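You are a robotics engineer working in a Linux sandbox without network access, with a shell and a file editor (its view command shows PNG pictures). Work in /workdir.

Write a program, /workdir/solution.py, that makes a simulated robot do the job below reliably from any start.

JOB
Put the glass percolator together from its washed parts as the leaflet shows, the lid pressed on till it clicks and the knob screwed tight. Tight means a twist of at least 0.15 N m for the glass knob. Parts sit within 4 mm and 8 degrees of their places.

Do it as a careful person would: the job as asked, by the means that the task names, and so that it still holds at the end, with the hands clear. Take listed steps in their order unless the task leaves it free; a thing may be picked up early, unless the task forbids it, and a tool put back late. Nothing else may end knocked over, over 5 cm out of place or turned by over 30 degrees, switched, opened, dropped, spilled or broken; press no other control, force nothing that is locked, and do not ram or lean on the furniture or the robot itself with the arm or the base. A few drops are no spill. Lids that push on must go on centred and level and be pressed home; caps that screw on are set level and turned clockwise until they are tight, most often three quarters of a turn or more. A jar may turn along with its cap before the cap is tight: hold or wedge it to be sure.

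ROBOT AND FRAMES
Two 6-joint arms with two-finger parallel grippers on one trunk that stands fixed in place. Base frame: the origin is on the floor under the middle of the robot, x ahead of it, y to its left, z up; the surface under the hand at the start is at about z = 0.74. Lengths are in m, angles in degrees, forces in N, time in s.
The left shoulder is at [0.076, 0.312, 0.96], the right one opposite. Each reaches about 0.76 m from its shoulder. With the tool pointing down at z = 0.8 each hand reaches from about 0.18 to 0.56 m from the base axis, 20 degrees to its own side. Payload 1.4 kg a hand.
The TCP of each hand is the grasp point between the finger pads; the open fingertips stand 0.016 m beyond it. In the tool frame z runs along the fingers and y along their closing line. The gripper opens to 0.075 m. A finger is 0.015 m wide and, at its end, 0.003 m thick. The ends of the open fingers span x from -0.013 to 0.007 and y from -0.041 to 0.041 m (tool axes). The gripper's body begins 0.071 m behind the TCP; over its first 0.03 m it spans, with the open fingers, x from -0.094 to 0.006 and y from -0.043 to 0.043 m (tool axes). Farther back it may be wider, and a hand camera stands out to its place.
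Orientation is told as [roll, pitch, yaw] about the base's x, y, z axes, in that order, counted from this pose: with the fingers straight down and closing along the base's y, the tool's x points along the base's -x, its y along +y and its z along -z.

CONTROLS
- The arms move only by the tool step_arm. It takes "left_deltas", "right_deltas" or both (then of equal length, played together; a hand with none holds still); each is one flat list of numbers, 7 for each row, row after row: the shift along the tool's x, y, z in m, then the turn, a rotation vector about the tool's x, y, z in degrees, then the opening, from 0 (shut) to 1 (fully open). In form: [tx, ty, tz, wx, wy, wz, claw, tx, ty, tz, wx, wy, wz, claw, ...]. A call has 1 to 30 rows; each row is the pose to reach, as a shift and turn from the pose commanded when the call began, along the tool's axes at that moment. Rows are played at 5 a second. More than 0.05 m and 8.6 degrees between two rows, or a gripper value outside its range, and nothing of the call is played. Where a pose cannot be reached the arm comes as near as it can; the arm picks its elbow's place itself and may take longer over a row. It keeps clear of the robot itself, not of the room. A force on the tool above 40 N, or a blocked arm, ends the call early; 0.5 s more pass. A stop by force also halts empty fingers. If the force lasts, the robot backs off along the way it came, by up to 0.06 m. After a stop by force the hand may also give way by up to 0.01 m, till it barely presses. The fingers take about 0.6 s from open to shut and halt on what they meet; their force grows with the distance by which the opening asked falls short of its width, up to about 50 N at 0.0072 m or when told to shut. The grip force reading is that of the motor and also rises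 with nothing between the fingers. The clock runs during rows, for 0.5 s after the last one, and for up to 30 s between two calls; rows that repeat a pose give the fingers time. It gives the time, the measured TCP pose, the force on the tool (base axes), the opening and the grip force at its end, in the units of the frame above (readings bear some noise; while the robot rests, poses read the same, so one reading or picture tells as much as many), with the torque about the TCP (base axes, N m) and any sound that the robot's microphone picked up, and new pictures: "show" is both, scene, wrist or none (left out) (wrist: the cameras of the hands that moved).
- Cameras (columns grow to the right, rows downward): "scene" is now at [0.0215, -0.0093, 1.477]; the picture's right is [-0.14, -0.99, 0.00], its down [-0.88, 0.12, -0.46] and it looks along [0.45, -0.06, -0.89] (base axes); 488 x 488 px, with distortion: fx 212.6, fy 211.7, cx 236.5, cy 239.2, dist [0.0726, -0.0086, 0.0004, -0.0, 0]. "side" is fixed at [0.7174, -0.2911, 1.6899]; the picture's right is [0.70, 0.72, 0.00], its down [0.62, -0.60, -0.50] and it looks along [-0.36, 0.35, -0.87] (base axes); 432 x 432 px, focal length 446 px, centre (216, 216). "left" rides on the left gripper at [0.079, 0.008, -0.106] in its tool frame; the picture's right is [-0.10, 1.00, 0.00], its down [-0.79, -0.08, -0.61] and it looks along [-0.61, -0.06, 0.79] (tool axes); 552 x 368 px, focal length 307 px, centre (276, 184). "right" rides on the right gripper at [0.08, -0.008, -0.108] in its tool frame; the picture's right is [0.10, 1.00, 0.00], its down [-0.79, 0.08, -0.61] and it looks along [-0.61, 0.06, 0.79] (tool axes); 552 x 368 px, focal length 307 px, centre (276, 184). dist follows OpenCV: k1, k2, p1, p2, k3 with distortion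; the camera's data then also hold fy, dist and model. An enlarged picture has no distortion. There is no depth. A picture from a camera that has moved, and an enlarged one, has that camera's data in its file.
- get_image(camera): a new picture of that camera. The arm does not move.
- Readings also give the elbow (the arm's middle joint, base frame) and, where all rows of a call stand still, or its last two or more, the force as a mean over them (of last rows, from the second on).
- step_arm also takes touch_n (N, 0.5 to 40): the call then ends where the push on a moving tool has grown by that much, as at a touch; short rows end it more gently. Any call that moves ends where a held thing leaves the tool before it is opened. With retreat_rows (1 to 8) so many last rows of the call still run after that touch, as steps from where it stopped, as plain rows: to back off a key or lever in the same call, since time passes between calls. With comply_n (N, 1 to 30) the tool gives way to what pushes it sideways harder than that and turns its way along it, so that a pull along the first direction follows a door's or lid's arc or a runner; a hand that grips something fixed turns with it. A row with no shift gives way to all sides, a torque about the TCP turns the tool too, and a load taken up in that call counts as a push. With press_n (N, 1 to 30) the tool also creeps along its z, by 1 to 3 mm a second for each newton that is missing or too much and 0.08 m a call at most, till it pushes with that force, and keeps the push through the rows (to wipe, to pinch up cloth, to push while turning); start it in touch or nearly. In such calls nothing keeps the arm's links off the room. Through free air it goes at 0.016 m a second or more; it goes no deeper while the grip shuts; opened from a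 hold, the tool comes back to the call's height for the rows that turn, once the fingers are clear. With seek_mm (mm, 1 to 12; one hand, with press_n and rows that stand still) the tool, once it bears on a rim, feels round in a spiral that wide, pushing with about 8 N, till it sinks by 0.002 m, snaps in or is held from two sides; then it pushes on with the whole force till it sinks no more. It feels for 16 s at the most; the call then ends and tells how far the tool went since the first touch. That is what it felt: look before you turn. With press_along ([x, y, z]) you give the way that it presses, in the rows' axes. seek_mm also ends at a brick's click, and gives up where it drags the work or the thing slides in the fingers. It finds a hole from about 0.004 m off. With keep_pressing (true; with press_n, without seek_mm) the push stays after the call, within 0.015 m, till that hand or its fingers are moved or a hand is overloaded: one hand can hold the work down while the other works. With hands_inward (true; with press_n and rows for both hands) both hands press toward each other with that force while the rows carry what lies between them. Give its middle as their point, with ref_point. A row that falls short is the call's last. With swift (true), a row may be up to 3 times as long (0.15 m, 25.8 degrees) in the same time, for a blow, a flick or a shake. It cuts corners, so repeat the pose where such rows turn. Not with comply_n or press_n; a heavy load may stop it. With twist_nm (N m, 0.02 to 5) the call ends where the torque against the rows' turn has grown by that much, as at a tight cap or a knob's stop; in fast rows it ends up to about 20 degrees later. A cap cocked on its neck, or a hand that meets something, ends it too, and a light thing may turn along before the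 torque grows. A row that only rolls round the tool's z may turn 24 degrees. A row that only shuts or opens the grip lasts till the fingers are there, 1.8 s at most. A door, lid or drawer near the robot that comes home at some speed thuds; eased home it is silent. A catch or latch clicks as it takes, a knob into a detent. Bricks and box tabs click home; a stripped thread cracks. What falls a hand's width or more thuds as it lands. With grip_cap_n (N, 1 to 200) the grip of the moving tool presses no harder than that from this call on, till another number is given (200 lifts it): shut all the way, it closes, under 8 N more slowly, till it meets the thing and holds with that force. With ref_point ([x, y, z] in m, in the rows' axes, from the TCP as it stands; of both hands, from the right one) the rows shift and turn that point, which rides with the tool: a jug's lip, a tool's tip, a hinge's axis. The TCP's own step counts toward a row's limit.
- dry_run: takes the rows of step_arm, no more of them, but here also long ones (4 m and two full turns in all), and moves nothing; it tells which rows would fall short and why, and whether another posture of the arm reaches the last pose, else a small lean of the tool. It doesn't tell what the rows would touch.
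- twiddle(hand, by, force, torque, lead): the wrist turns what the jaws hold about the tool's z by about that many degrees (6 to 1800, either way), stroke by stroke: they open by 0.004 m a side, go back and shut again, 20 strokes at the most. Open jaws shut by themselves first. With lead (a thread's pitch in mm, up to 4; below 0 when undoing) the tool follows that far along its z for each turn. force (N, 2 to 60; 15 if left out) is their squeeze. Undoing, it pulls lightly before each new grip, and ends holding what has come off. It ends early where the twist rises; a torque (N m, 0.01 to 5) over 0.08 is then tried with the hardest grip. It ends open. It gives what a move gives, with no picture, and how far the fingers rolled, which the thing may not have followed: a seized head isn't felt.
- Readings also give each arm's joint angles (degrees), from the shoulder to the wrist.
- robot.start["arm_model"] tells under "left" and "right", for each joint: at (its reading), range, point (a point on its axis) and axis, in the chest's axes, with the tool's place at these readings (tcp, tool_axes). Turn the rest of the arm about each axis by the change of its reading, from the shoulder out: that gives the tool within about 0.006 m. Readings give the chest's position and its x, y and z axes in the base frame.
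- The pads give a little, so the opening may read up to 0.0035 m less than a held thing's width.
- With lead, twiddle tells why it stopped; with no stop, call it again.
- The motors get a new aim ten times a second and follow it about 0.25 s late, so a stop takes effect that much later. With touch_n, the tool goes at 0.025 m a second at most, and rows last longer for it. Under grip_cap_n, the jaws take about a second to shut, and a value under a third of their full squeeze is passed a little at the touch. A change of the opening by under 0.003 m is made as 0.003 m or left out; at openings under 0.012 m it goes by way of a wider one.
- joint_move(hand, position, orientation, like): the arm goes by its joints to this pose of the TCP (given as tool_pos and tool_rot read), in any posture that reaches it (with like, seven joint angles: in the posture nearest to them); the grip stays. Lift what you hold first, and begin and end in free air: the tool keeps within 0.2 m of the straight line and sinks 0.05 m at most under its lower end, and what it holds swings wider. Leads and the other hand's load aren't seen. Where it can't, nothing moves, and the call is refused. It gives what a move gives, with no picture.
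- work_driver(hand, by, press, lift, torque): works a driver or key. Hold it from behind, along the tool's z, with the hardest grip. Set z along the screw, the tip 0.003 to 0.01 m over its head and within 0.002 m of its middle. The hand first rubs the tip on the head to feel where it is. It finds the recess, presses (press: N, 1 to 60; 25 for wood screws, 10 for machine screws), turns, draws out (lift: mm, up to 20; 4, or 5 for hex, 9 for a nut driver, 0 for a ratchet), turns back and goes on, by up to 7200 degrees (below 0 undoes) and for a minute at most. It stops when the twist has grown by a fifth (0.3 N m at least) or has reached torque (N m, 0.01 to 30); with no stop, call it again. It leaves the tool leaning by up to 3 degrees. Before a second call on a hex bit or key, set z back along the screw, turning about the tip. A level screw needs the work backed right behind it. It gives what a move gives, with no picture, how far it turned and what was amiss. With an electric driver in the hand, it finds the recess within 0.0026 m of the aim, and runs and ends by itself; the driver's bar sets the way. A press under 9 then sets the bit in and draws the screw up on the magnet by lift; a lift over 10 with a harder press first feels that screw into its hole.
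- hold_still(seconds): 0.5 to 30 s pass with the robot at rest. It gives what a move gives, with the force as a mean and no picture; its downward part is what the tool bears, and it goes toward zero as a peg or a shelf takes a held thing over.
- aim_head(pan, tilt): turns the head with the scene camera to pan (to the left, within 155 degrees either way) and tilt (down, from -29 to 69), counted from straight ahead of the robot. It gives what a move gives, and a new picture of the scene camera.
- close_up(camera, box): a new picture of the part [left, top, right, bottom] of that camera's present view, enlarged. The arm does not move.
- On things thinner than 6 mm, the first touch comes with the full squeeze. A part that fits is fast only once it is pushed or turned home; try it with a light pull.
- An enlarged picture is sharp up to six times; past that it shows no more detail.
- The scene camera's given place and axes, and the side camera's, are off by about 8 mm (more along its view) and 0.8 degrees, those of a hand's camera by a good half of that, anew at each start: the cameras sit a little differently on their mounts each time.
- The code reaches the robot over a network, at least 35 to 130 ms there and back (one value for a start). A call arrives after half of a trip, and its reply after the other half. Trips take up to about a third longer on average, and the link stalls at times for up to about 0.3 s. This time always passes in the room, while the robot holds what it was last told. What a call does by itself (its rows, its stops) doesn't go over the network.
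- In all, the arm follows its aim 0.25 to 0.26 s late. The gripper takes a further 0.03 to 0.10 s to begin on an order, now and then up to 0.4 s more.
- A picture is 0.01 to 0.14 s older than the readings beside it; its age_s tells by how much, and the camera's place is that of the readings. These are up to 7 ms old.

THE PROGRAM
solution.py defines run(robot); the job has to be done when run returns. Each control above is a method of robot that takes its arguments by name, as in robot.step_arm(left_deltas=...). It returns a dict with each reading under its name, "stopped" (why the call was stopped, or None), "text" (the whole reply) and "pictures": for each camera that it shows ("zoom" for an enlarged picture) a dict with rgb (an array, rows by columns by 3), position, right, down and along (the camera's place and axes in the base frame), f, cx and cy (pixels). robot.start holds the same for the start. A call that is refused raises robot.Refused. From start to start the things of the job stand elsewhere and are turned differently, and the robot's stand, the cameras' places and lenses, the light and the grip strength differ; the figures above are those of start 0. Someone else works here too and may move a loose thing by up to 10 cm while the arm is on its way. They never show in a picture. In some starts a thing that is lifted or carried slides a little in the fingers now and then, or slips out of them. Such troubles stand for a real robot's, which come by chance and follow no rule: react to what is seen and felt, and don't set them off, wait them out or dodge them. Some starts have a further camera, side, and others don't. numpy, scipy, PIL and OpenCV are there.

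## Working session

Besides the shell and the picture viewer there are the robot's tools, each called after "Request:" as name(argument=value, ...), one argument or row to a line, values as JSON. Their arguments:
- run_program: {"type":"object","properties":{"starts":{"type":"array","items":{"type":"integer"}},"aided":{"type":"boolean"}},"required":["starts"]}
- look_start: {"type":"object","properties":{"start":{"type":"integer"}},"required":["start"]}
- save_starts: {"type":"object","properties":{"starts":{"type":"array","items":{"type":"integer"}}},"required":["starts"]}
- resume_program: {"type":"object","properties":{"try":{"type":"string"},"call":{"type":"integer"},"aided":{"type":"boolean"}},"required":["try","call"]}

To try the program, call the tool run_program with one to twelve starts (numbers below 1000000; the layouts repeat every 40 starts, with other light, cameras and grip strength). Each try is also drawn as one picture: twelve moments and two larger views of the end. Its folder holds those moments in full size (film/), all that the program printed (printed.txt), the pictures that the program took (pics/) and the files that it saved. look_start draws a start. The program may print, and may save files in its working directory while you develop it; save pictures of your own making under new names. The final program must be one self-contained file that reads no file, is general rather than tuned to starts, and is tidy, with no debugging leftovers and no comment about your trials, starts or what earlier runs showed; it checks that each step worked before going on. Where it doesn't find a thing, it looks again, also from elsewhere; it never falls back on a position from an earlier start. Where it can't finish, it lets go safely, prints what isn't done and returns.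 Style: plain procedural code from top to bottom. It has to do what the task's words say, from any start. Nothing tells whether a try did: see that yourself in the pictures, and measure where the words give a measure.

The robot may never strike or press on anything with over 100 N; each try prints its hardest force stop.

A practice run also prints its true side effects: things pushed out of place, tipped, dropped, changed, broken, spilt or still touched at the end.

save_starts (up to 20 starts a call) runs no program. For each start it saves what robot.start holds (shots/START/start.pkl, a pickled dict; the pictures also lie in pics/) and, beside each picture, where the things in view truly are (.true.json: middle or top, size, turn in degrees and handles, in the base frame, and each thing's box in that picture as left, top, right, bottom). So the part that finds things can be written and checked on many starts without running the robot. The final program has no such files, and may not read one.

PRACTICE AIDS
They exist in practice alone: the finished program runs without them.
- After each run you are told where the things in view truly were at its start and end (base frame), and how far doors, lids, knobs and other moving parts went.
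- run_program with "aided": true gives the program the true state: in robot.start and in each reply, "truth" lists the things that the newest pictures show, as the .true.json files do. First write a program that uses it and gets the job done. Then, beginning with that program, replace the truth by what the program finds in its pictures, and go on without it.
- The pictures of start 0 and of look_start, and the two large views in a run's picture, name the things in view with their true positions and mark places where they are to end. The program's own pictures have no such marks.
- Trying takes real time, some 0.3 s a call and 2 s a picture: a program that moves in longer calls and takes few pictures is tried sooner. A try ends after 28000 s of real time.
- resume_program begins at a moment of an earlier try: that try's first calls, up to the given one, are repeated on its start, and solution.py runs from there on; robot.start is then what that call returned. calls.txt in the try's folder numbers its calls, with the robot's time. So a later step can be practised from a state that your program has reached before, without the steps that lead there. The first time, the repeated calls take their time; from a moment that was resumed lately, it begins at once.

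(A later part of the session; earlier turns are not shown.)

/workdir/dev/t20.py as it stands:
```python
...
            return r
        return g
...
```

View /workdir/runs/084_start472/film.png

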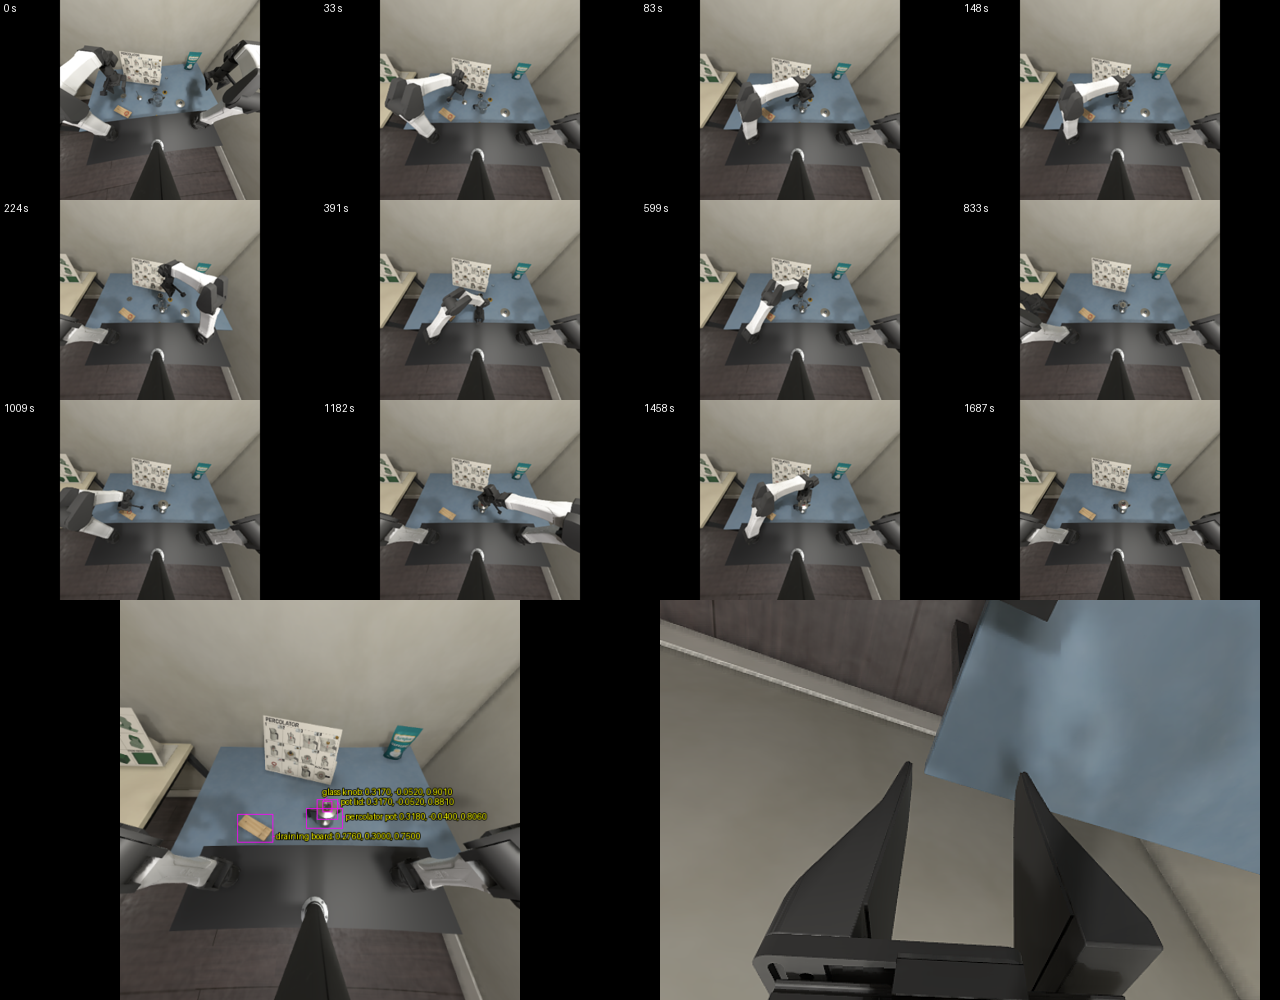

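```bash
cd /workdir; cp solution.py tmp/final_v4.py; cat src/h_place.py src/i_knob.py
```

```text
# ---------------------------------------------------------------- setting a part in its place

STEM_TOP, NECK_TOP = 0.146, 0.157
# Heights above the table: of what the part has to go over, and of its underside when it is let go and when seated.
PLACE = {STEM: (0.132, 0.005, 0.004), SPRING: (STEM_TOP, 0.075, 0.062), COLLAR: (STEM_TOP, 0.083, 0.080),
         BASKET: (STEM_TOP, 0.092, 0.089), FILTER: (STEM_TOP, 0.098, 0.091), PLATE: (STEM_TOP, 0.127, 0.125),
         LID: (STEM_TOP, 0.127, 0.125), RING: (0.163, 0.161, 0.143), KNOB: (NECK_TOP, 0.1535, 0.147)}
# These have room at first, and have to be lined up only at this height:
# with the pot's floor, the basket's tube and the pot's rim.
NARROWS = {STEM: 0.03, FILTER: 0.125, LID: SIZE[POT][1]}
THREADED = (SPRING, COLLAR, BASKET, FILTER, PLATE)
HOVER, RING_BIAS, RING_FORK = 0.007, 0.001, 0.0315
# How the ring may catch on the lid's neck: its tilt, and how far it hangs out to its low side.
RING_SLANTS = (15, 0), (23, 0), (31, 0.002), (33, 0.008), (34, 0.0135)


def release_height(name, pitch):
    """How low the part can be brought before it is let go, without the fingers meeting the pot's rim."""
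    loose = PLACE[name][1]
    if name in (LID, RING, KNOB):
        return loose
    sections = np.array([FINGER_BODIES[0][4:], FINGER_WAIST, FINGER_BODIES[1][4:5] + FINGER_BODIES[1][6:]])
    corners = both_fingers(sections, GRIP[name][0] + 0.008)[0]
    edges = np.vstack([np.linspace(corners[0, 1], corners[1, 1]), np.linspace(corners[1, 1], corners[2, 1]),
                       np.linspace(corners[0, 3], corners[1, 3]), np.linspace(corners[1, 3], corners[2, 3])])
    points = carry(grip_pose(name, np.array([0, 0, loose]), 0, pitch), edges / 1000)
    return loose + max(0, 0.134 - points[np.hypot(*points[:, :2].T) > 0.04, 2].min())


def best_place(world, arm, name, pitch):
    """The best yaw to set the part into the pot with, and its cost."""
    pot = pot_axis(world)
    yaws = heading(pot - arm["base"]) + YAWS
    entry, loose = PLACE[name][0], release_height(name, pitch)
    goals = grip_pose(name, pot + UP * loose, yaws, pitch)
    cost = postures(world, arm, goals, UP * (entry + 0.025 - loose), GRIP[name][0] + 0.006, (POT, name))[1]
    return yaws[cost.argmin()], cost.min()


def stack_solids(world, names):
    """These parts as things that hide what is behind them, as far as they are in the pot. The spring hides nothing."""
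    poses = {POT: np.eye(4), **world["stack"]}
    return [(MODELS[name]["profile"], world["parts"][POT] @ pose) for name, pose in poses.items()
            if name in names and name != SPRING]


def held_solid(arm):
    if arm["held"] in (None, SPRING):
        return []
    return [(MODELS[arm["held"]]["profile"], tool_pose(arm) @ arm["grasp"])]


def see_pot(world, arm, aside):
    """Find the pot in the hand's camera by its rim, or by its lid once that is on."""
    known, lift = world["parts"][POT], UP * PLACE[LID][2]
    name = LID if LID in world["stack"] else POT
    solids = held_solid(arm) + stack_solids(world, (RING, KNOB))
    for window in (aside, aside + 0.012):
        seen, score, cov = look(arm, name, shifted(known, lift) if name == LID else known, window, solids)
        if score > GOOD[name]:
            break
    else:
        distrust(arm)
        raise Trouble("the pot is not where it was")
    lever = np.eye(6)
    if name == POT:
        lever[:3, 3:] = np.cross(np.eye(3), -lift)
        seen = seen @ upright(lift)
    if aside > 0.01:
        seen = learn(arm, seen, lever @ cov @ lever.T, known[:3, 3] + lift)
    world["parts"][POT] = frame(known[:3, :3], seen[:3, 3] - lift)


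def come_to_pot(world, arm, goals, gap=None):
    """Move to one of these tool poses, or near it, and find the pot from there."""
    top = pot_axis(world, SIZE[POT][1])
    rim = top + SIZE[POT][0] * level(np.arange(0, 360, 15))
    travel(world, arm, vantage(world, arm, goals, rim, unsure(arm, top) / 2, gap or arm["opening"]), gap)
    if arm["held"]:
        check_grip(arm)
    see_pot(world, arm, unsure(arm, top))


def see_stacked(world, arm, name, slack, above=0.0):
    """Measure how a part stands in the pot: in its seat, or up to so much above it.
    Gives the share of it that was found."""
    pot, m = world["parts"][POT], MODELS[name]
    pose = pot @ world["stack"][name]
    points = carry(pose, m["at"][m["at"][:, 2] > 0.1] if name == STEM else m["at"])
    pic = snap(arm, np.vstack([points, points + UP * above]), 0.006)
    pic["solids"] = stack_solids(world, set(SIZE) - {name}) + held_solid(arm)
    guesses = [pose] + [shifted(pose, pic["camera"][:3, :2] @ shift * project(pic, pose[:3, 3])[1] / pic["f"])
                        for _, shift in slide(m, pose, pic, 40)]
    guesses += [shifted(pose, UP * height) for height in np.arange(0.004, above, 0.004)]
    guesses = [each for guess in guesses for each in spun(guess, (0, 90, 180, 270) if name == SPRING else (0,))]
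    prior = pot @ upright(UP * PLACE[name][2]) if above == 0 else None
    pose, score, _ = max((fit(m, guess, [pic], slack, prior) for guess in guesses), key=lambda x: x[1])
    if score > 0.2:
        world["stack"][name] = np.linalg.inv(pot) @ pose
    return score


def see_stem(world, arm):
    return see_stacked(world, arm, STEM, (0.001, 0.001, 0.0004, 0.7, 0.7, 0.01))


def check_seat(world, arm, name, yaw, pitch):
    """See whether a part has slid down the stem to its seat. One that hangs above it is taken hold of, to be set anew.
    Gives whether it was to be seen."""
    seat, slack = PLACE[name][2], (0.0015, 0.0015, 0.004, 3, 3, 20 if name == SPRING else 0.01)
    score = see_stacked(world, arm, name, slack, STEM_TOP - seat + 0.004)
    pose = world["parts"][POT] @ world["stack"][name]
    hangs = world["stack"][name][2, 3] > max(seat + 0.004, release_height(name, pitch) - 0.003)
    if hangs and score > GOOD[name] + 0.1 * (name == SPRING):
        goal = grip_pose(name, pose[:3, 3], yaw, pitch)
        reach(arm, frame(goal[:3, :3], np.r_[goal[:2, 3], tool_pose(arm)[2, 3]]), gap=GRIP[name][0] + 0.008, pace=0.5)
        reach(arm, goal, pace=0.3, free=False)
        grip(arm, name, pose)
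        del world["stack"][name]
        raise Trouble("the %s hangs above its seat" % name)
    world["stack"][name] = upright(UP * seat)
    return score > GOOD[name]


def target(world, name, height):
    """The point at that height on the axis that the part has to follow, and the way of that axis."""
    guide = world["parts"][POT] @ (world["stack"][STEM] if name in THREADED else np.eye(4))
    return carry(guide, UP * (world["parts"][POT][2, 3] + height - guide[2, 3])), guide[:3, 2]


def hold_at(arm, at, axis, yaw):
    """The tool's pose that holds the part's underside at that point, along that axis."""
    if arm["held"] == RING:
        axis = turn(level(yaw) * np.radians(-4)) @ axis
    held = tool_pose(arm) @ arm["grasp"]
    rot = swing(held[:3, 2], axis) @ tool_pose(arm)[:3, :3]
    rot = turn(axis * np.radians((yaw - heading(rot[:, 1]) + 270) % 360 - 180)) @ rot
    return frame(rot, at - rot @ arm["grasp"][:3, 3])


def line_up(world, arm, name, yaw, entry):
    """Bring the part over its place, so that a turn of the shoulder alone will thread it on at that height."""
    enough = {STEM: 0.002, LID: 0.0008, KNOB: 0.0009}.get(name, 0.0006)
    reach(arm, hold_at(arm, *target(world, name, entry + HOVER), yaw), pace=0.5)
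    for _ in range(10):
        if name != STEM:
            # Deep in the pot, the stem is seen through glass, which bends its outline.
            check_grip(arm)
        see_pot(world, arm, 0.005)
        at, axis = target(world, name, entry)
        if name == RING:
            # Squeezed at its wall and seen at a slant, the ring looks nearer than it is.
            at = at - RING_BIAS * level(yaw)
        held = tool_pose(arm) @ arm["grasp"]
        step = way_to(arm, arm["grasp"][:3, 3], at, [0, 1, 3])
        miss = np.abs(step[[0, 3]] * [0.0075, 0.0043]).max()
        note("line", name, step=step[[0, 1, 3]], miss=miss * 1000, q=arm["q"])
        if held[2, 3] < at[2] + 0.002 or angle_between(held[:3, 2], axis) > (8 if name == RING else 3.5):
            rise(arm, 0.012, pace=0.5)
            reach(arm, hold_at(arm, *target(world, name, entry + HOVER), yaw), pace=0.3)
        elif miss < enough:
            return
        else:
            creep(arm, step * [1, 0, 1, 1, 1, 1], np.array([0.04, 9, 9, 0.09, 9, 9]))
    if miss > enough + 0.001:
        raise Trouble("the %s cannot be lined up" % name)


def height_of(world, arm):
    """How high the held part's underside is above the pot's."""
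    return (tool_pose(arm) @ arm["grasp"])[2, 3] - world["parts"][POT][2, 3]


def sink(world, arm, height):
    """Lower the held part to that height by the shoulder alone, pressing with a few newtons at most.
    Gives whether it got there."""
    start = arm["q"] + arm["sag"]
    name = arm["held"]
    step = way_to(arm, arm["grasp"][:3, 3], target(world, name, height)[0], [0, 1, 3])[1]
    shoulder = np.eye(6)[1]
    for lead in (0.7, 1.0, 1.3, 1.6):
        aims = [start + shoulder * (lead * arm["friction"][1] + share * step) for share in (0.3, 0.6, 0.8, 1, 1, 1)]
        send(arm, aims[0 if lead < 1 else 3:])
        if height_of(world, arm) < height + 0.002:
            break
    send(arm, [arm["q"] + arm["sag"]])
    return height_of(world, arm) < height + 0.003


def press_lid(arm):
    """Press the lid down, harder step by step, till it clicks."""
    middle = carry(arm["grasp"], UP * 0.025)
    for force in (6, 10, 14, 17, 20, 23, 26, 29):
        press(arm, middle, force)
        if "snap" in arm["heard"] or "click" in arm["heard"]:
            break
    press(arm, middle, 0)
    note("pressed", LID, force=force)
    if "snap" not in arm["heard"] and "click" not in arm["heard"]:
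        raise Trouble("the lid does not click")


def see_knob(world, arm):
    """How far the knob stands above its seat, or None where it does not stand level on the lid."""
    score = see_stacked(world, arm, KNOB, (0.001, 0.001, 0.004, 4, 4, 0.01), 0.01)
    knob, world["stack"][KNOB] = world["stack"][KNOB], upright(UP * PLACE[KNOB][2])
    return knob[2, 3] - PLACE[KNOB][2] if score > GOOD[KNOB] and angle_between(knob[:3, 2], UP) < 8 else None


def see_ring(world, arm):
    """Find the ring flat on the lid or caught aslant on its neck. Gives its pose from the pot's foot, along the
    base's axes, and the share of it that was found."""
    pot, m = pot_axis(world), MODELS[RING]
    pic = snap(arm, pot[None] + UP * 0.15, 0.036)
    pic["solids"] = stack_solids(world, set(SIZE) - {RING})
    flat = fit(m, upright(pot + UP * PLACE[RING][2]), [pic], (0.0015, 0.0015, 0.0008, 1.5, 1.5, 0.01))
    guesses = [frame(turn(level(way + 90) * np.radians(tilt)), pot + UP * 0.1517 + aside * level(way))
               for way in range(0, 360, 20) for tilt, aside in RING_SLANTS]
    caught = max([fit(m, guess, [pic], (0.002, 0.002, 0.004, 6, 6, 0.01)) for guess in guesses]
                 + [locate(m, guesses, pic, 0.006, 0, 12)], key=lambda x: x[1])
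    note("ring", RING, flat=flat[1], caught=caught[1], at=(caught[0][:3, 3] - pot) * 1000, tilt_=np.degrees(caught[0][:2, 2]))
    pose, score, _ = flat if flat[1] > caught[1] - 0.05 else caught
    return shifted(pose, -pot), score


def turn_across(world, arm, way, gap):
    """Turn the hand above the lid so that its fingers close along that way, as nearly as they can.
    Gives the tool's turn."""
    pot = pot_axis(world)
    yaws, pitches = heading(pot - arm["base"]) + YAWS, PLACE_PITCHES[:, None]
    rots = attitude(yaws, pitches)
    q, cost = postures(world, arm, frame(rots, pot + UP * 0.18 - rots @ TIP), UP * -0.035, gap, (POT,))
    cost += 8 * (level(yaws) @ way) ** 2 + slant_cost(pitches)
    if cost.min() == np.inf:
        raise Trouble("the hand has no room above the lid")
    best = np.unravel_index(cost.argmin(), cost.shape)
    travel(world, arm, q[best], gap)
    see_pot(world, arm, 0.008)
    return rots[best]


def push_ring(world, arm, high):
    """Push the ring down the neck with a fingertip on either side of it, beginning on its highest point."""
    out = unit(high * [1, 1, 0])
    rot = turn_across(world, arm, out, RING_FORK)
    pot = pot_axis(world)
    start = pot + out * min(high @ out - RING_WALL + 0.001, 0) + UP * (max(high[2], NECK_TOP) + 0.004)
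    reach(arm, frame(rot, start - rot @ TIP), pace=0.5)
    see_pot(world, arm, 0.004)
    start, pot = start + pot_axis(world) - pot, pot_axis(world)
    settle(arm, TIP, start, 0.0007, 0.003)
    if np.hypot(*(start - pot)[:2]) > 0.001:
        reach(arm, frame(rot, pot + UP * (NECK_TOP + 0.001) - rot @ TIP), pace=0.3, free=False)
        settle(arm, TIP, pot + UP * (NECK_TOP + 0.001), 0.0007, 0.003)
    note("fork", RING, off=1000 * (carry(tool_pose(arm), TIP) - pot), askew=np.degrees(np.arccos(abs(rot[:, 1] @ out))))
    reach(arm, frame(rot, pot + UP * 0.146 - rot @ TIP), pace=0.3, free=False)
    note("forked", RING, off=1000 * (carry(tool_pose(arm), TIP) - pot))
    rise(arm, 0.025, pace=0.5)


def take_ring(world, arm, ring, high):
    """Take the ring by the highest point of its wall."""
    rot = turn_across(world, arm, unit(ring[:3, 2] * [1, 1, 0]), wide_gap(RING))
    pot = pot_axis(world)
    at = pot + np.r_[high[:2], max(high[2] - 0.006, NECK_TOP + 0.001)]
    for height in (0.01, 0):
        reach(arm, frame(rot, at + UP * height - rot @ TIP), pace=0.3)
        settle(arm, TIP, at + UP * height, 0.001, 0.001 + height)
    set_gap(arm, 0, grip_cap_n=GRIP[RING][2])
    arm["held"], arm["grasp"] = RING, np.linalg.inv(tool_pose(arm)) @ shifted(ring, pot)


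def seat_ring(world, arm, yaw, pitch):
    """See to it that the ring lies flat on the lid. Gives whether it is on the lid at all."""
    for _ in range(6):
        for aside in (0, 35, -35):
            rot = attitude(yaw + aside, pitch)
            travel(world, arm, inverse(arm, frame(rot, pot_axis(world, 0.19) - rot @ TIP))[0], 0.05)
            see_pot(world, arm, 0.005)
            ring, score = see_ring(world, arm)
            if score > 0.4:
                break
        else:
            return False
        if ring[2, 3] < PLACE[RING][2] + 0.002:
            return True
        high = carry(ring, UP * SIZE[RING][1]) + RING_WALL * unit(UP - ring[:3, 2] * ring[2, 2] + 1e-9)
        if np.hypot(*ring[:2, 3]) > 0.005:
            take_ring(world, arm, ring, high)
            raise Trouble("the ring hangs beside the lid's neck")
        push_ring(world, arm, high)
    raise Trouble("the ring does not go down")


def held_pitch(arm):
    """The hand's pitch when the part that it holds is upright."""
    return np.degrees(np.arctan2(arm["grasp"][0, 2], -arm["grasp"][2, 2]))


def viewpoint(world, arm, name):
    """The yaw and pitch at which this hand works best on the part in the pot."""
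    places = [best_place(world, arm, name, pitch) for pitch in PLACE_PITCHES]
    k = (np.array(places)[:, 1] + slant_cost(PLACE_PITCHES)).argmin()
    return places[k][0], PLACE_PITCHES[k]


def in_place(world, arm, name):
    """See with the hand, which is above the pot, whether the part is where it belongs."""
    if name == STEM:
        return see_stem(world, arm) > 0.25
    if name == KNOB:
        return see_knob(world, arm) is not None
    yaw, pitch = viewpoint(world, arm, name)
    return seat_ring(world, arm, yaw, pitch) if name == RING else check_seat(world, arm, name, yaw, pitch)


def place(world, arm, name):
    """Set the held part in its place and let it go."""
    world["over pot"], pitch = name, held_pitch(arm)
    yaw = best_place(world, arm, name, pitch)[0]
    entry, loose, seat = PLACE[name][0], release_height(name, pitch), PLACE[name][2]
    aside = level(yaw + 90) * (SIZE[name][0] + 0.015) * (1 if arm["hand"] == "left" else -1)
    above = pot_axis(world, entry + 0.025)
    come_to_pot(world, arm, [hold_at(arm, above + side * aside, UP, yaw) for side in (1, -1, 0)])
    if name in THREADED:
        see_stem(world, arm)
    above = target(world, name, entry + 0.02)
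    reach(arm, hold_at(arm, *above, yaw), pace=0.7)
    if name in NARROWS:
        check_grip(arm)
        settle(arm, arm["grasp"][:3, 3], above[0], 0.0015, 0.01)
        entry = NARROWS[name]
    if name == RING:
        # The finger inside the ring comes down on the lid's neck.
        fingertip = carry(tool_pose(arm), FINGER_OUTLINE / 1000)[:, 2].min()
        loose = NECK_TOP + max((tool_pose(arm) @ arm["grasp"])[2, 3] - fingertip, -0.001)
        entry = loose + 0.001
    line_up(world, arm, name, yaw, entry)
    arm["heard"] = ""
    entered = sink(world, arm, max(entry - 0.006, loose))
    note("entered", name, ok=entered)
    if entered and loose < entry - 0.006:
        reach(arm, hold_at(arm, *target(world, name, loose), yaw), pace=0.3, free=False)
    note("lowered", name)
    if not entered or height_of(world, arm) > loose + 0.015:
        raise Trouble("the %s does not go on" % name)
    if name == LID:
        press_lid(arm)
    let_go(arm, GRIP[name][0] + 0.008)
    world["stack"][name] = upright(UP * seat)
    rise(arm, 0.03 + max(STEM_TOP - loose - GRIP[name][1], 0), pace=0.5)
    note("released", name)
    see_pot(world, arm, 0.004)
    if name in THREADED:
        see_stem(world, arm)
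        check_seat(world, arm, name, yaw, pitch)
    elif name != LID and not in_place(world, arm, name):
        del world["stack"][name]
        raise Trouble("the %s is not in its place" % name)


# ---------------------------------------------------------------- screwing the knob tight

TIGHT, MOST_TURN = 0.15, 1700
LIGHT_PRESS, HARD_PRESS = 16, 27


def twist(arm, by, force):
    """Turn the held knob clockwise about the vertical while pressing on it. Gives the torque that this took."""
    start, middle = tool_pose(arm), carry(arm["grasp"], UP * 0.01)
    centre = carry(start, middle)
    turns = turn(np.outer(np.radians(np.linspace(0, by, 4)[1:]), -UP))
    shove(arm, frame(turns, centre - turns @ centre) @ start, middle, force)
    now, reply = tool_pose(arm), arm["reply"]
    lever = now[:3, 3] - carry(now, middle)
    return (reply[arm["hand"] + "_torque"] + np.cross(lever, reply.get(arm["hand"] + "_mean force", arm["force"])))[2]


def grip_knob(world, arm, yaw, pitch):
    """Turn the open hand round the knob to that yaw and grip it."""
    height = PLACE[KNOB][1] - 0.002
    now = heading(tool_pose(arm)[:3, 1]) - 90
    yaws = np.linspace(yaw + (now - yaw + 180) % 360 - 180, yaw, 8)
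    poses = grip_pose(KNOB, pot_axis(world, height + 0.003), yaws, pitch)
    glide(arm, inverse(arm, poses, joints(arm), 1.0)[0], pace=0.8)
    see_pot(world, arm, 0.006)
    at = pot_axis(world, height)
    settle(arm, PAD, carry(grip_pose(KNOB, at, yaw, pitch), PAD), 0.001, 0.0012)
    set_gap(arm, 0, grip_cap_n=200)
    send(arm, [arm["aim"]] * 2)
    if arm["opening"] < GRIP[KNOB][0] - 0.007:
        raise Trouble("the knob is not in the fingers")
    arm["grasp"] = np.linalg.inv(tool_pose(arm)) @ upright(at)


def best_stroke(world):
    """The arm and pitch that turn the knob best, and the yaws between which they can.
    An arm that has begun goes on, since only it knows what the loose knob feels like."""
    at, strokes = pot_axis(world, PLACE[KNOB][1]), []
    for arm in [arm for arm in world["arms"].values() if len(arm["idle"]) > 4] or world["arms"].values():
        yaws = heading(at - arm["base"]) + YAWS
        for pitch in (-10, -16, -22, -28, -34):
            cost = postures(world, arm, grip_pose(KNOB, at, yaws, pitch), UP * 0.02, wide_gap(KNOB), (POT, KNOB))[1]
            cost += retry_cost(world, arm, yaws, pitch)
            strokes += [(cost[k:k + steps + 1].max() + 6 / steps - pitch / 20, arm, pitch, yaws[k + steps], yaws[k])
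                        for steps in (8, 6, 4, 2) for k in range(len(yaws) - steps)]
    best = min(strokes, key=lambda x: x[0])
    if best[0] == np.inf:
        raise Trouble("the hand has no room to turn the knob")
    return best[1:]


def stroke(arm, by, idle, stiff):
    """Turn the knob by up to so much, step by step, and note the torque of each step as idle or as stiff.
    While the knob is stiff it is pressed hard, so that lid and pot stay put. Gives True once it is tight."""
    force = 0
    while by > 0:
        want, step = (HARD_PRESS, 6.0) if stiff else (LIGHT_PRESS, 12.0)
        if force != want:
            force = want
            press(arm, PAD, force)
        torque = twist(arm, step, force)
        extra = torque - np.median(idle) if len(idle) > 4 else 0.0
        note("twist", KNOB, by=by, torque=torque, extra=extra, force=force)
        by -= step
        if extra > 0.08:
            stiff.append(extra)
        else:
            idle.append(torque)
            stiff.clear()
        if len(stiff) > 3 and np.mean(stiff[-3:]) > TIGHT + 0.05:
            return True
        if len(stiff) > 9 and np.mean(np.sort(stiff)[-4:]) > TIGHT:
            return True
    return False


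def screw_knob(world):
    """Run the knob down stroke by stroke till it is tight."""
    arm, pitch, first, last = best_stroke(world)
    note("stroke", KNOB, left=arm["hand"] == "left", pitch=pitch, first=first, last=last)
    world["failed"].append((arm["hand"], (first + last) / 2, pitch))
    park(world, arm["other"])
    at = pot_axis(world, PLACE[KNOB][1])
    come_to_pot(world, arm, [grip_pose(KNOB, at + UP * 0.035, (first + last) / 2, pitch)], wide_gap(KNOB))
    for height in (0.035, 0.004):
        reach(arm, grip_pose(KNOB, pot_axis(world, PLACE[KNOB][1] + height), (first + last) / 2, pitch), pace=0.5)
    idle, stiff, tight = arm["idle"], arm["stiff"], False
    for _ in range(int(MOST_TURN / (first - last))):
        grip_knob(world, arm, first, pitch)
        tight = stroke(arm, first - last, idle, stiff)
        press(arm, PAD, 0)
        set_gap(arm, wide_gap(KNOB))
        if tight or len(stiff) > 30:
            break
    rise(arm, 0.035, pace=0.5)
    if not tight:
        raise Trouble("the knob does not get tight")
    see_pot(world, arm, 0.006)
    above = see_knob(world, arm)
    note("tight", KNOB)
    if above is not None and above > 0.002:
        stiff.clear()
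        raise Trouble("the knob is stiff before it is down")
```

Request:
run_program(
  starts=[262,200,202,203,204,205,207,209],
)

```text
start 262: the program ran to its end; ended at 1582 s after 991 calls; force stops 1, the hardest at 40 N; side effects: none; picture: runs/085_start262/film.png
truly, at the start (base frame, m): percolator pot middle [0.432, 0.005, 0.806], turned 114.0 degrees; pump stem middle [0.292, 0.005, 0.811], turned -104.0 degrees; basket spring middle [0.573, 0.22, 0.746], turned -52.0 degrees; brass collar middle [0.422, 0.186, 0.744], turned 36.0 degrees; coffee basket middle [0.485, -0.148, 0.758], turned 164.0 degrees; mesh filter middle [0.52, -0.29, 0.75], turned 19.0 degrees; spreader plate middle [0.536, 0.194, 0.748], turned -87.0 degrees; sealing ring middle [0.192, 0.095, 0.762], turned -92.0 degrees; pot lid middle [0.218, -0.368, 0.756], turned 172.0 degrees; glass knob middle [0.364, -0.414, 0.754], turned 144.0 degrees; draining board middle [0.194, 0.145, 0.75], turned -92.0 degrees
truly, at the end (base frame, m): percolator pot middle [0.433, 0.004, 0.806], turned 112.0 degrees; pump stem middle [0.437, -0.007, 0.815], turned -101.0 degrees; basket spring middle [0.436, -0.007, 0.811], turned -139.0 degrees; brass collar middle [0.436, -0.008, 0.824], turned -6.0 degrees; coffee basket middle [0.436, -0.007, 0.847], turned -176.0 degrees; mesh filter middle [0.436, -0.007, 0.841], turned 38.0 degrees; spreader plate middle [0.436, -0.007, 0.872], turned -142.0 degrees; sealing ring middle [0.438, -0.007, 0.885], turned -50.0 degrees; pot lid middle [0.438, -0.007, 0.881], turned -140.0 degrees; glass knob middle [0.438, -0.007, 0.901], turned -154.0 degrees; draining board middle [0.195, 0.146, 0.75], turned -91.0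 degrees
fitted: the pump stem
fitted: the basket spring
fitted: the brass collar
fitted: the coffee basket
fitted: the mesh filter
spreader plate: the left arm stopped: stopped in row 6 (left hand): the held thing left the tool; the commanded pose is now the measured one
fitted: the spreader plate
pot lid: the pot is not where it was
pot lid: the pot is not where it was
pot lid: the pot is not where it was
pot lid: the pot is not where it was
fitted: the pot lid
fitted: the sealing ring
glass knob: the right arm stopped: stopped in row 3 (right hand): the force on the tool passed its limit at 40 N (the readings are from after the stop); the commanded pose is now the measured one
fitted: the glass knob
The percolator is put together.

start 200: the program ran to its end; ended at 1203 s after 765 calls; force stops 0; side effects: none; picture: runs/085_start200/film.png
truly, at the start (base frame, m): percolator pot middle [0.388, 0.02, 0.806], turned 166.0 degrees; pump stem middle [0.416, 0.143, 0.811], turned 78.0 degrees; basket spring middle [0.271, 0.243, 0.749], turned -130.0 degrees; brass collar middle [0.175, 0.295, 0.744], turned 72.0 degrees; coffee basket middle [0.529, -0.203, 0.758], turned -54.0 degrees; mesh filter middle [0.402, -0.297, 0.75], turned -68.0 degrees; spreader plate middle [0.552, 0.316, 0.748], turned 95.0 degrees; sealing ring middle [0.348, 0.277, 0.762], turned -120.0 degrees; pot lid middle [0.304, -0.231, 0.756], turned -94.0 degrees; glass knob middle [0.291, -0.362, 0.754], turned 110.0 degrees; draining board middle [0.373, 0.32, 0.75], turned -120.0 degrees
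truly, at the end (base frame, m): percolator pot middle [0.388, 0.018, 0.806], turned 164.0 degrees; pump stem middle [0.399, 0.015, 0.815], turned 82.0 degrees; basket spring middle [0.398, 0.015, 0.811], turned -148.0 degrees; brass collar middle [0.399, 0.015, 0.824], turned 51.0 degrees; coffee basket middle [0.399, 0.015, 0.847], turned -28.0 degrees; mesh filter middle [0.399, 0.015, 0.841], turned -13.0 degrees; spreader plate middle [0.399, 0.015, 0.872], turned 54.0 degrees; sealing ring middle [0.4, 0.015, 0.885], turned -149.0 degrees; pot lid middle [0.4, 0.015, 0.881], turned -111.0 degrees; glass knob middle [0.4, 0.015, 0.901], turned 173.0 degrees; draining board middle [0.374, 0.322, 0.75], turned -120.0 degrees
fitted: the pump stem
fitted: the basket spring
fitted: the brass collar
fitted: the coffee basket
fitted: the mesh filter
fitted: the spreader plate
fitted: the pot lid
fitted: the sealing ring
fitted: the glass knob
The percolator is put together.

start 202: the program ran to its end; ended at 572 s after 316 calls; force stops 0; side effects: none; picture: runs/085_start202/film.png
truly, at the start (base frame, m): percolator pot middle [0.441, 0.005, 0.806], turned -177.0 degrees; pump stem middle [0.599, 0.111, 0.811], turned 129.0 degrees; basket spring middle [0.598, 0.196, 0.749], turned -179.0 degrees; brass collar middle [0.437, 0.299, 0.744], turned -133.0 degrees; coffee basket middle [0.446, -0.116, 0.758], turned -59.0 degrees; mesh filter middle [0.439, -0.337, 0.75], turned 116.0 degrees; spreader plate middle [0.679, -0.063, 0.748], turned -91.0 degrees; sealing ring middle [0.416, 0.118, 0.762], turned -64.0 degrees; pot lid middle [0.512, -0.232, 0.756], turned 98.0 degrees; glass knob middle [0.535, -0.418, 0.754], turned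 -93.0 degrees; draining board middle [0.394, 0.163, 0.75], turned -64.0 degrees
truly, at the end (base frame, m): percolator pot middle [0.441, 0.005, 0.806], turned -177.0 degrees; pump stem middle [0.599, 0.111, 0.811], turned 129.0 degrees; basket spring middle [0.598, 0.196, 0.749], turned -179.0 degrees; brass collar middle [0.437, 0.299, 0.744], turned -133.0 degrees; coffee basket middle [0.446, -0.116, 0.758], turned -59.0 degrees; mesh filter middle [0.439, -0.337, 0.75], turned 116.0 degrees; spreader plate middle [0.679, -0.063, 0.748], turned -91.0 degrees; sealing ring middle [0.416, 0.118, 0.762], turned -64.0 degrees; pot lid middle [0.512, -0.232, 0.756], turned 98.0 degrees; glass knob middle [0.535, -0.418, 0.754], turned -93.0 degrees
pump stem: the percolator pot is nowhere to be seen
pump stem: there is no room to set the pump stem down
pump stem: no hand reaches the pot
pump stem: no hand reaches the pot
pump stem: the percolator pot is nowhere to be seen
pump stem: no hand reaches the pot
pump stem: no hand reaches the pot
pump stem: no hand reaches the pot
pump stem: no hand reaches the pot
pump stem: no hand reaches the pot
pump stem: the percolator pot is nowhere to be seen
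pump stem: no hand reaches the pot
giving up: the pump stem could not be fitted
not done: pump stem, basket spring, brass collar, coffee basket, mesh filter, spreader plate, pot lid, sealing ring, glass knob

start 203: the program ran to its end; ended at 953 s after 606 calls; force stops 0; side effects: none; picture: runs/085_start203/film.png
truly, at the start (base frame, m): percolator pot middle [0.345, -0.108, 0.806], turned -61.0 degrees; pump stem middle [0.548, 0.309, 0.811], turned -114.0 degrees; basket spring middle [0.418, 0.291, 0.749], turned -108.0 degrees; brass collar middle [0.338, 0.378, 0.744], turned 102.0 degrees; coffee basket middle [0.504, -0.213, 0.758], turned -22.0 degrees; mesh filter middle [0.587, 0.078, 0.75], turned 167.0 degrees; spreader plate middle [0.269, 0.099, 0.748], turned -81.0 degrees; sealing ring middle [0.475, 0.118, 0.762], turned -59.0 degrees; pot lid middle [0.579, -0.358, 0.756], turned 129.0 degrees; glass knob middle [0.585, -0.21, 0.754], turned -136.0 degrees; draining board middle [0.449, 0.161, 0.75], turned -59.0 degrees
truly, at the end (base frame, m): percolator pot middle [0.342, -0.108, 0.806], turned -62.0 degrees; pump stem middle [0.336, -0.097, 0.815], turned -172.0 degrees; basket spring middle [0.335, -0.097, 0.811], turned -163.0 degrees; brass collar middle [0.335, -0.097, 0.824], turned 16.0 degrees; coffee basket middle [0.335, -0.097, 0.847], turned -1.0 degrees; mesh filter middle [0.335, -0.097, 0.841], turned 143.0 degrees; spreader plate middle [0.335, -0.096, 0.872], turned -105.0 degrees; sealing ring middle [0.337, -0.097, 0.885], turned -146.0 degrees; pot lid middle [0.336, -0.097, 0.881], turned 152.0 degrees; glass knob middle [0.336, -0.097, 0.901], turned -138.0 degrees
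fitted: the pump stem
fitted: the basket spring
fitted: the brass collar
fitted: the coffee basket
fitted: the mesh filter
fitted: the spreader plate
fitted: the pot lid
fitted: the sealing ring
fitted: the glass knob
The percolator is put together.

start 204: the program ran to its end; ended at 918 s after 601 calls; force stops 0; side effects: none; picture: runs/085_start204/film.png
truly, at the start (base frame, m): percolator pot middle [0.404, -0.108, 0.806], turned 115.0 degrees; pump stem middle [0.501, 0.247, 0.811], turned -145.0 degrees; basket spring middle [0.477, 0.184, 0.749], turned 28.0 degrees; brass collar middle [0.614, 0.112, 0.744], turned -98.0 degrees; coffee basket middle [0.461, -0.354, 0.758], turned -25.0 degrees; mesh filter middle [0.58, -0.495, 0.75], turned 136.0 degrees; spreader plate middle [0.544, 0.011, 0.748], turned 111.0 degrees; sealing ring middle [0.332, 0.061, 0.762], turned -88.0 degrees; pot lid middle [0.575, -0.229, 0.756], turned 69.0 degrees; glass knob middle [0.381, -0.474, 0.754], turned -82.0 degrees; draining board middle [0.33, 0.111, 0.75], turned -88.0 degrees
truly, at the end (base frame, m): percolator pot middle [0.403, -0.11, 0.806], turned 113.0 degrees; pump stem middle [0.407, -0.121, 0.815], turned 161.0 degrees; basket spring middle [0.406, -0.121, 0.811], turned -10.0 degrees; brass collar middle [0.407, -0.121, 0.824], turned -124.0 degrees; coffee basket middle [0.407, -0.121, 0.847], turned 0.0 degrees; mesh filter middle [0.407, -0.121, 0.841], turned 161.0 degrees; spreader plate middle [0.407, -0.121, 0.872], turned 90.0 degrees; sealing ring middle [0.408, -0.121, 0.885], turned -105.0 degrees; pot lid middle [0.408, -0.121, 0.881], turned 68.0 degrees; glass knob middle [0.408, -0.121, 0.901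], turned -47.0 degrees
fitted: the pump stem
fitted: the basket spring
fitted: the brass collar
fitted: the coffee basket
fitted: the mesh filter
fitted: the spreader plate
fitted: the pot lid
fitted: the sealing ring
fitted: the glass knob
The percolator is put together.

start 205: the program ran to its end; ended at 1019 s after 675 calls; force stops 0; side effects: none; picture: runs/085_start205/film.png
truly, at the start (base frame, m): percolator pot middle [0.41, -0.095, 0.806], turned 132.0 degrees; pump stem middle [0.554, 0.238, 0.811], turned 39.0 degrees; basket spring middle [0.49, 0.363, 0.749], turned -40.0 degrees; brass collar middle [0.311, 0.1, 0.744], turned -126.0 degrees; coffee basket middle [0.599, -0.046, 0.758], turned 125.0 degrees; mesh filter middle [0.494, -0.328, 0.75], turned 159.0 degrees; spreader plate middle [0.411, 0.087, 0.748], turned -53.0 degrees; sealing ring middle [0.43, 0.211, 0.762], turned -92.0 degrees; pot lid middle [0.61, -0.232, 0.756], turned 18.0 degrees; glass knob middle [0.308, -0.285, 0.754], turned 121.0 degrees; draining board middle [0.431, 0.261, 0.75], turned -92.0 degrees
truly, at the end (base frame, m): percolator pot middle [0.411, -0.095, 0.806], turned 127.0 degrees; pump stem middle [0.417, -0.106, 0.815], turned -3.0 degrees; basket spring middle [0.417, -0.106, 0.811], turned -111.0 degrees; brass collar middle [0.417, -0.106, 0.824], turned -163.0 degrees; coffee basket middle [0.417, -0.106, 0.847], turned 103.0 degrees; mesh filter middle [0.417, -0.105, 0.841], turned -178.0 degrees; spreader plate middle [0.417, -0.106, 0.872], turned -77.0 degrees; sealing ring middle [0.418, -0.105, 0.885], turned -161.0 degrees; pot lid middle [0.418, -0.105, 0.881], turned 42.0 degrees; glass knob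 middle [0.418, -0.105, 0.901], turned 79.0 degrees
fitted: the pump stem
fitted: the basket spring
fitted: the brass collar
fitted: the coffee basket
fitted: the mesh filter
fitted: the spreader plate
pot lid: the pot lid is not where it was
fitted: the pot lid
fitted: the sealing ring
fitted: the glass knob
The percolator is put together.

start 207: the program ran to its end; ended at 1036 s after 692 calls; force stops 0; side effects: none; picture: runs/085_start207/film.png
truly, at the start (base frame, m): percolator pot middle [0.423, -0.08, 0.806], turned -91.0 degrees; pump stem middle [0.282, -0.124, 0.811], turned -168.0 degrees; basket spring middle [0.289, 0.15, 0.749], turned 12.0 degrees; brass collar middle [0.517, 0.204, 0.744], turned -1.0 degrees; coffee basket middle [0.529, -0.003, 0.758], turned 154.0 degrees; mesh filter middle [0.543, -0.374, 0.75], turned 1.0 degrees; spreader plate middle [0.279, -0.02, 0.748], turned -54.0 degrees; sealing ring middle [0.412, 0.101, 0.762], turned -77.0 degrees; pot lid middle [0.385, -0.306, 0.756], turned -178.0 degrees; glass knob middle [0.585, -0.241, 0.754], turned -122.0 degrees; draining board middle [0.4, 0.15, 0.75], turned -77.0 degrees
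truly, at the end (base frame, m): percolator pot middle [0.422, -0.081, 0.806], turned -92.0 degrees; pump stem middle [0.422, -0.068, 0.815], turned 164.0 degrees; basket spring middle [0.421, -0.068, 0.811], turned -31.0 degrees; brass collar middle [0.421, -0.068, 0.824], turned -46.0 degrees; coffee basket middle [0.421, -0.069, 0.847], turned 138.0 degrees; mesh filter middle [0.422, -0.068, 0.841], turned 78.0 degrees; spreader plate middle [0.422, -0.068, 0.872], turned -76.0 degrees; sealing ring middle [0.422, -0.068, 0.885], turned -134.0 degrees; pot lid middle [0.423, -0.068, 0.881], turned -155.0 degrees; glass knob middle [0.423, -0.068, 0.901], turned -106.0 degrees
fitted: the pump stem
fitted: the basket spring
fitted: the brass collar
fitted: the coffee basket
fitted: the mesh filter
fitted: the spreader plate
fitted: the pot lid
sealing ring: the left hand does not reach so far
fitted: the sealing ring
fitted: the glass knob
The percolator is put together.

start 209: the program ran to its end; ended at 984 s after 600 calls; force stops 0; side effects: none; picture: runs/085_start209/film.png
truly, at the start (base frame, m): percolator pot middle [0.405, 0.044, 0.806], turned 110.0 degrees; pump stem middle [0.551, 0.446, 0.811], turned 37.0 degrees; basket spring middle [0.525, 0.285, 0.749], turned -32.0 degrees; brass collar middle [0.507, 0.186, 0.744], turned -110.0 degrees; coffee basket middle [0.59, -0.172, 0.758], turned 92.0 degrees; mesh filter middle [0.457, -0.356, 0.75], turned -76.0 degrees; spreader plate middle [0.459, 0.271, 0.748], turned -102.0 degrees; sealing ring middle [0.302, 0.234, 0.762], turned -122.0 degrees; pot lid middle [0.311, -0.166, 0.756], turned 162.0 degrees; glass knob middle [0.542, 0.002, 0.754], turned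 85.0 degrees; draining board middle [0.328, 0.276, 0.75], turned -122.0 degrees
truly, at the end (base frame, m): percolator pot middle [0.404, 0.043, 0.806], turned 105.0 degrees; pump stem middle [0.406, 0.031, 0.815], turned -38.0 degrees; basket spring middle [0.406, 0.031, 0.811], turned -108.0 degrees; brass collar middle [0.406, 0.031, 0.824], turned -169.0 degrees; coffee basket middle [0.406, 0.031, 0.847], turned 133.0 degrees; mesh filter middle [0.406, 0.031, 0.841], turned -39.0 degrees; spreader plate middle [0.407, 0.03, 0.872], turned -146.0 degrees; sealing ring middle [0.408, 0.031, 0.885], turned -127.0 degrees; pot lid middle [0.407, 0.031, 0.881], turned 168.0 degrees; glass knob middle [0.407, 0.031, 0.901], turned 58.0 degrees; draining board middle [0.329, 0.277, 0.75], turned -122.0 degrees
fitted: the pump stem
fitted: the basket spring
fitted: the brass collar
coffee basket: the coffee basket is not where it was
fitted: the coffee basket
fitted: the mesh filter
fitted: the spreader plate
fitted: the pot lid
fitted: the sealing ring
fitted: the glass knob
The percolator is put together.
```

```bash
cd /workdir; ls; ls runs/085_start202 runs/085_start202/pics | head -80; cat runs/085_start202/printed.txt; cat dev/t20.py
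```

```text
dev
pics
runs
shots
solution.py
src
src_ctx10
src_ctx11
src_ctx12
src_ctx13
src_ctx14
src_ctx15
src_ctx16
src_ctx2
src_ctx3
src_ctx4
src_ctx5
src_ctx6
src_ctx7
src_ctx8
src_ctx9
start0
tmp
runs/085_start202:
calls.txt
film
film.png
pics
printed.txt
solution.py

runs/085_start202/pics:
000_left.json
000_left.png
000_right.json
000_right.png
000_scene.json
000_scene.png
000_side.json
000_side.png
002_zoom.json
002_zoom.png
004_zoom.json
004_zoom.png
006_zoom.json
006_zoom.png
009_zoom.json
009_zoom.png
014_scene.json
014_scene.png
015_zoom.json
015_zoom.png
016_zoom.json
016_zoom.png
017_zoom.json
017_zoom.png
018_zoom.json
018_zoom.png
019_zoom.json
019_zoom.png
020_zoom.json
020_zoom.png
021_zoom.json
021_zoom.png
022_zoom.json
022_zoom.png
025_zoom.json
025_zoom.png
026_zoom.json
026_zoom.png
027_zoom.json
027_zoom.png
030_zoom.json
030_zoom.png
031_zoom.json
031_zoom.png
032_zoom.json
032_zoom.png
037_zoom.json
037_zoom.png
038_zoom.json
038_zoom.png
039_zoom.json
039_zoom.png
042_zoom.json
042_zoom.png
043_zoom.json
043_zoom.png
044_zoom.json
044_zoom.png
047_scene.json
047_scene.png
048_zoom.json
048_zoom.png
049_zoom.json
049_zoom.png
050_zoom.json
050_zoom.png
051_zoom.json
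051_zoom.png
052_zoom.json
052_zoom.png
053_zoom.json
pump stem: the percolator pot is nowhere to be seen
pump stem: there is no room to set the pump stem down
pump stem: no hand reaches the pot
pump stem: no hand reaches the pot
pump stem: the percolator pot is nowhere to be seen
pump stem: no hand reaches the pot
pump stem: no hand reaches the pot
pump stem: no hand reaches the pot
pump stem: no hand reaches the pot
pump stem: no hand reaches the pot
pump stem: the percolator pot is nowhere to be seen
pump stem: no hand reaches the pot
giving up: the pump stem could not be fitted
not done: pump stem, basket spring, brass collar, coffee basket, mesh filter, spreader plate, pot lid, sealing ring, glass knob
import resource,sys,time,pickle,glob
def hw(): return resource.getrusage(0).ru_maxrss//1024
G={'__name__':'s'}; exec(open('/workdir/solution.py').read(),G); globals().update(G)
print('import',rss(),hw())
tiles,TR=pickle.load(open('/workdir/runs/083_start152/tiles.pkl','rb'))
import functools
for n in 'prepare see_table standing_things find_board find_parts guess_pose edge_field'.split():
    def wrap(f,n=n):
        def g(*a,**k):
            h=hw(); r=f(*a,**k)
            if hw()>h+3: print('  ',n,rss(),hw())
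            return r
        return g
    G[n]=wrap(G[n])
def shot(t):
    c=t['camera']; return G['view_of']({'rgb':t['rgb'],'position':c[:3,3],'right':c[:3,0],'down':c[:3,1],'along':c[:3,2],'f':t['f'],'cx':t['centre'][0]+.5,'cy':t['centre'][1]+.5})
t0=time.time()
pic=from_above([shot(t) for t in tiles]); print('above',rss(),hw(),tiles[0]['rgb'].shape)
w={'arms':{},'stack':{},'not at':[],'parts':{},'rough':set(),'handled':None}; map_table(w,pic); print('map',rss(),hw(),time.time()-t0)
print({n.split()[1]:(1000*p[:3,3]).round(1).tolist() for n,p in w['parts'].items()})
```

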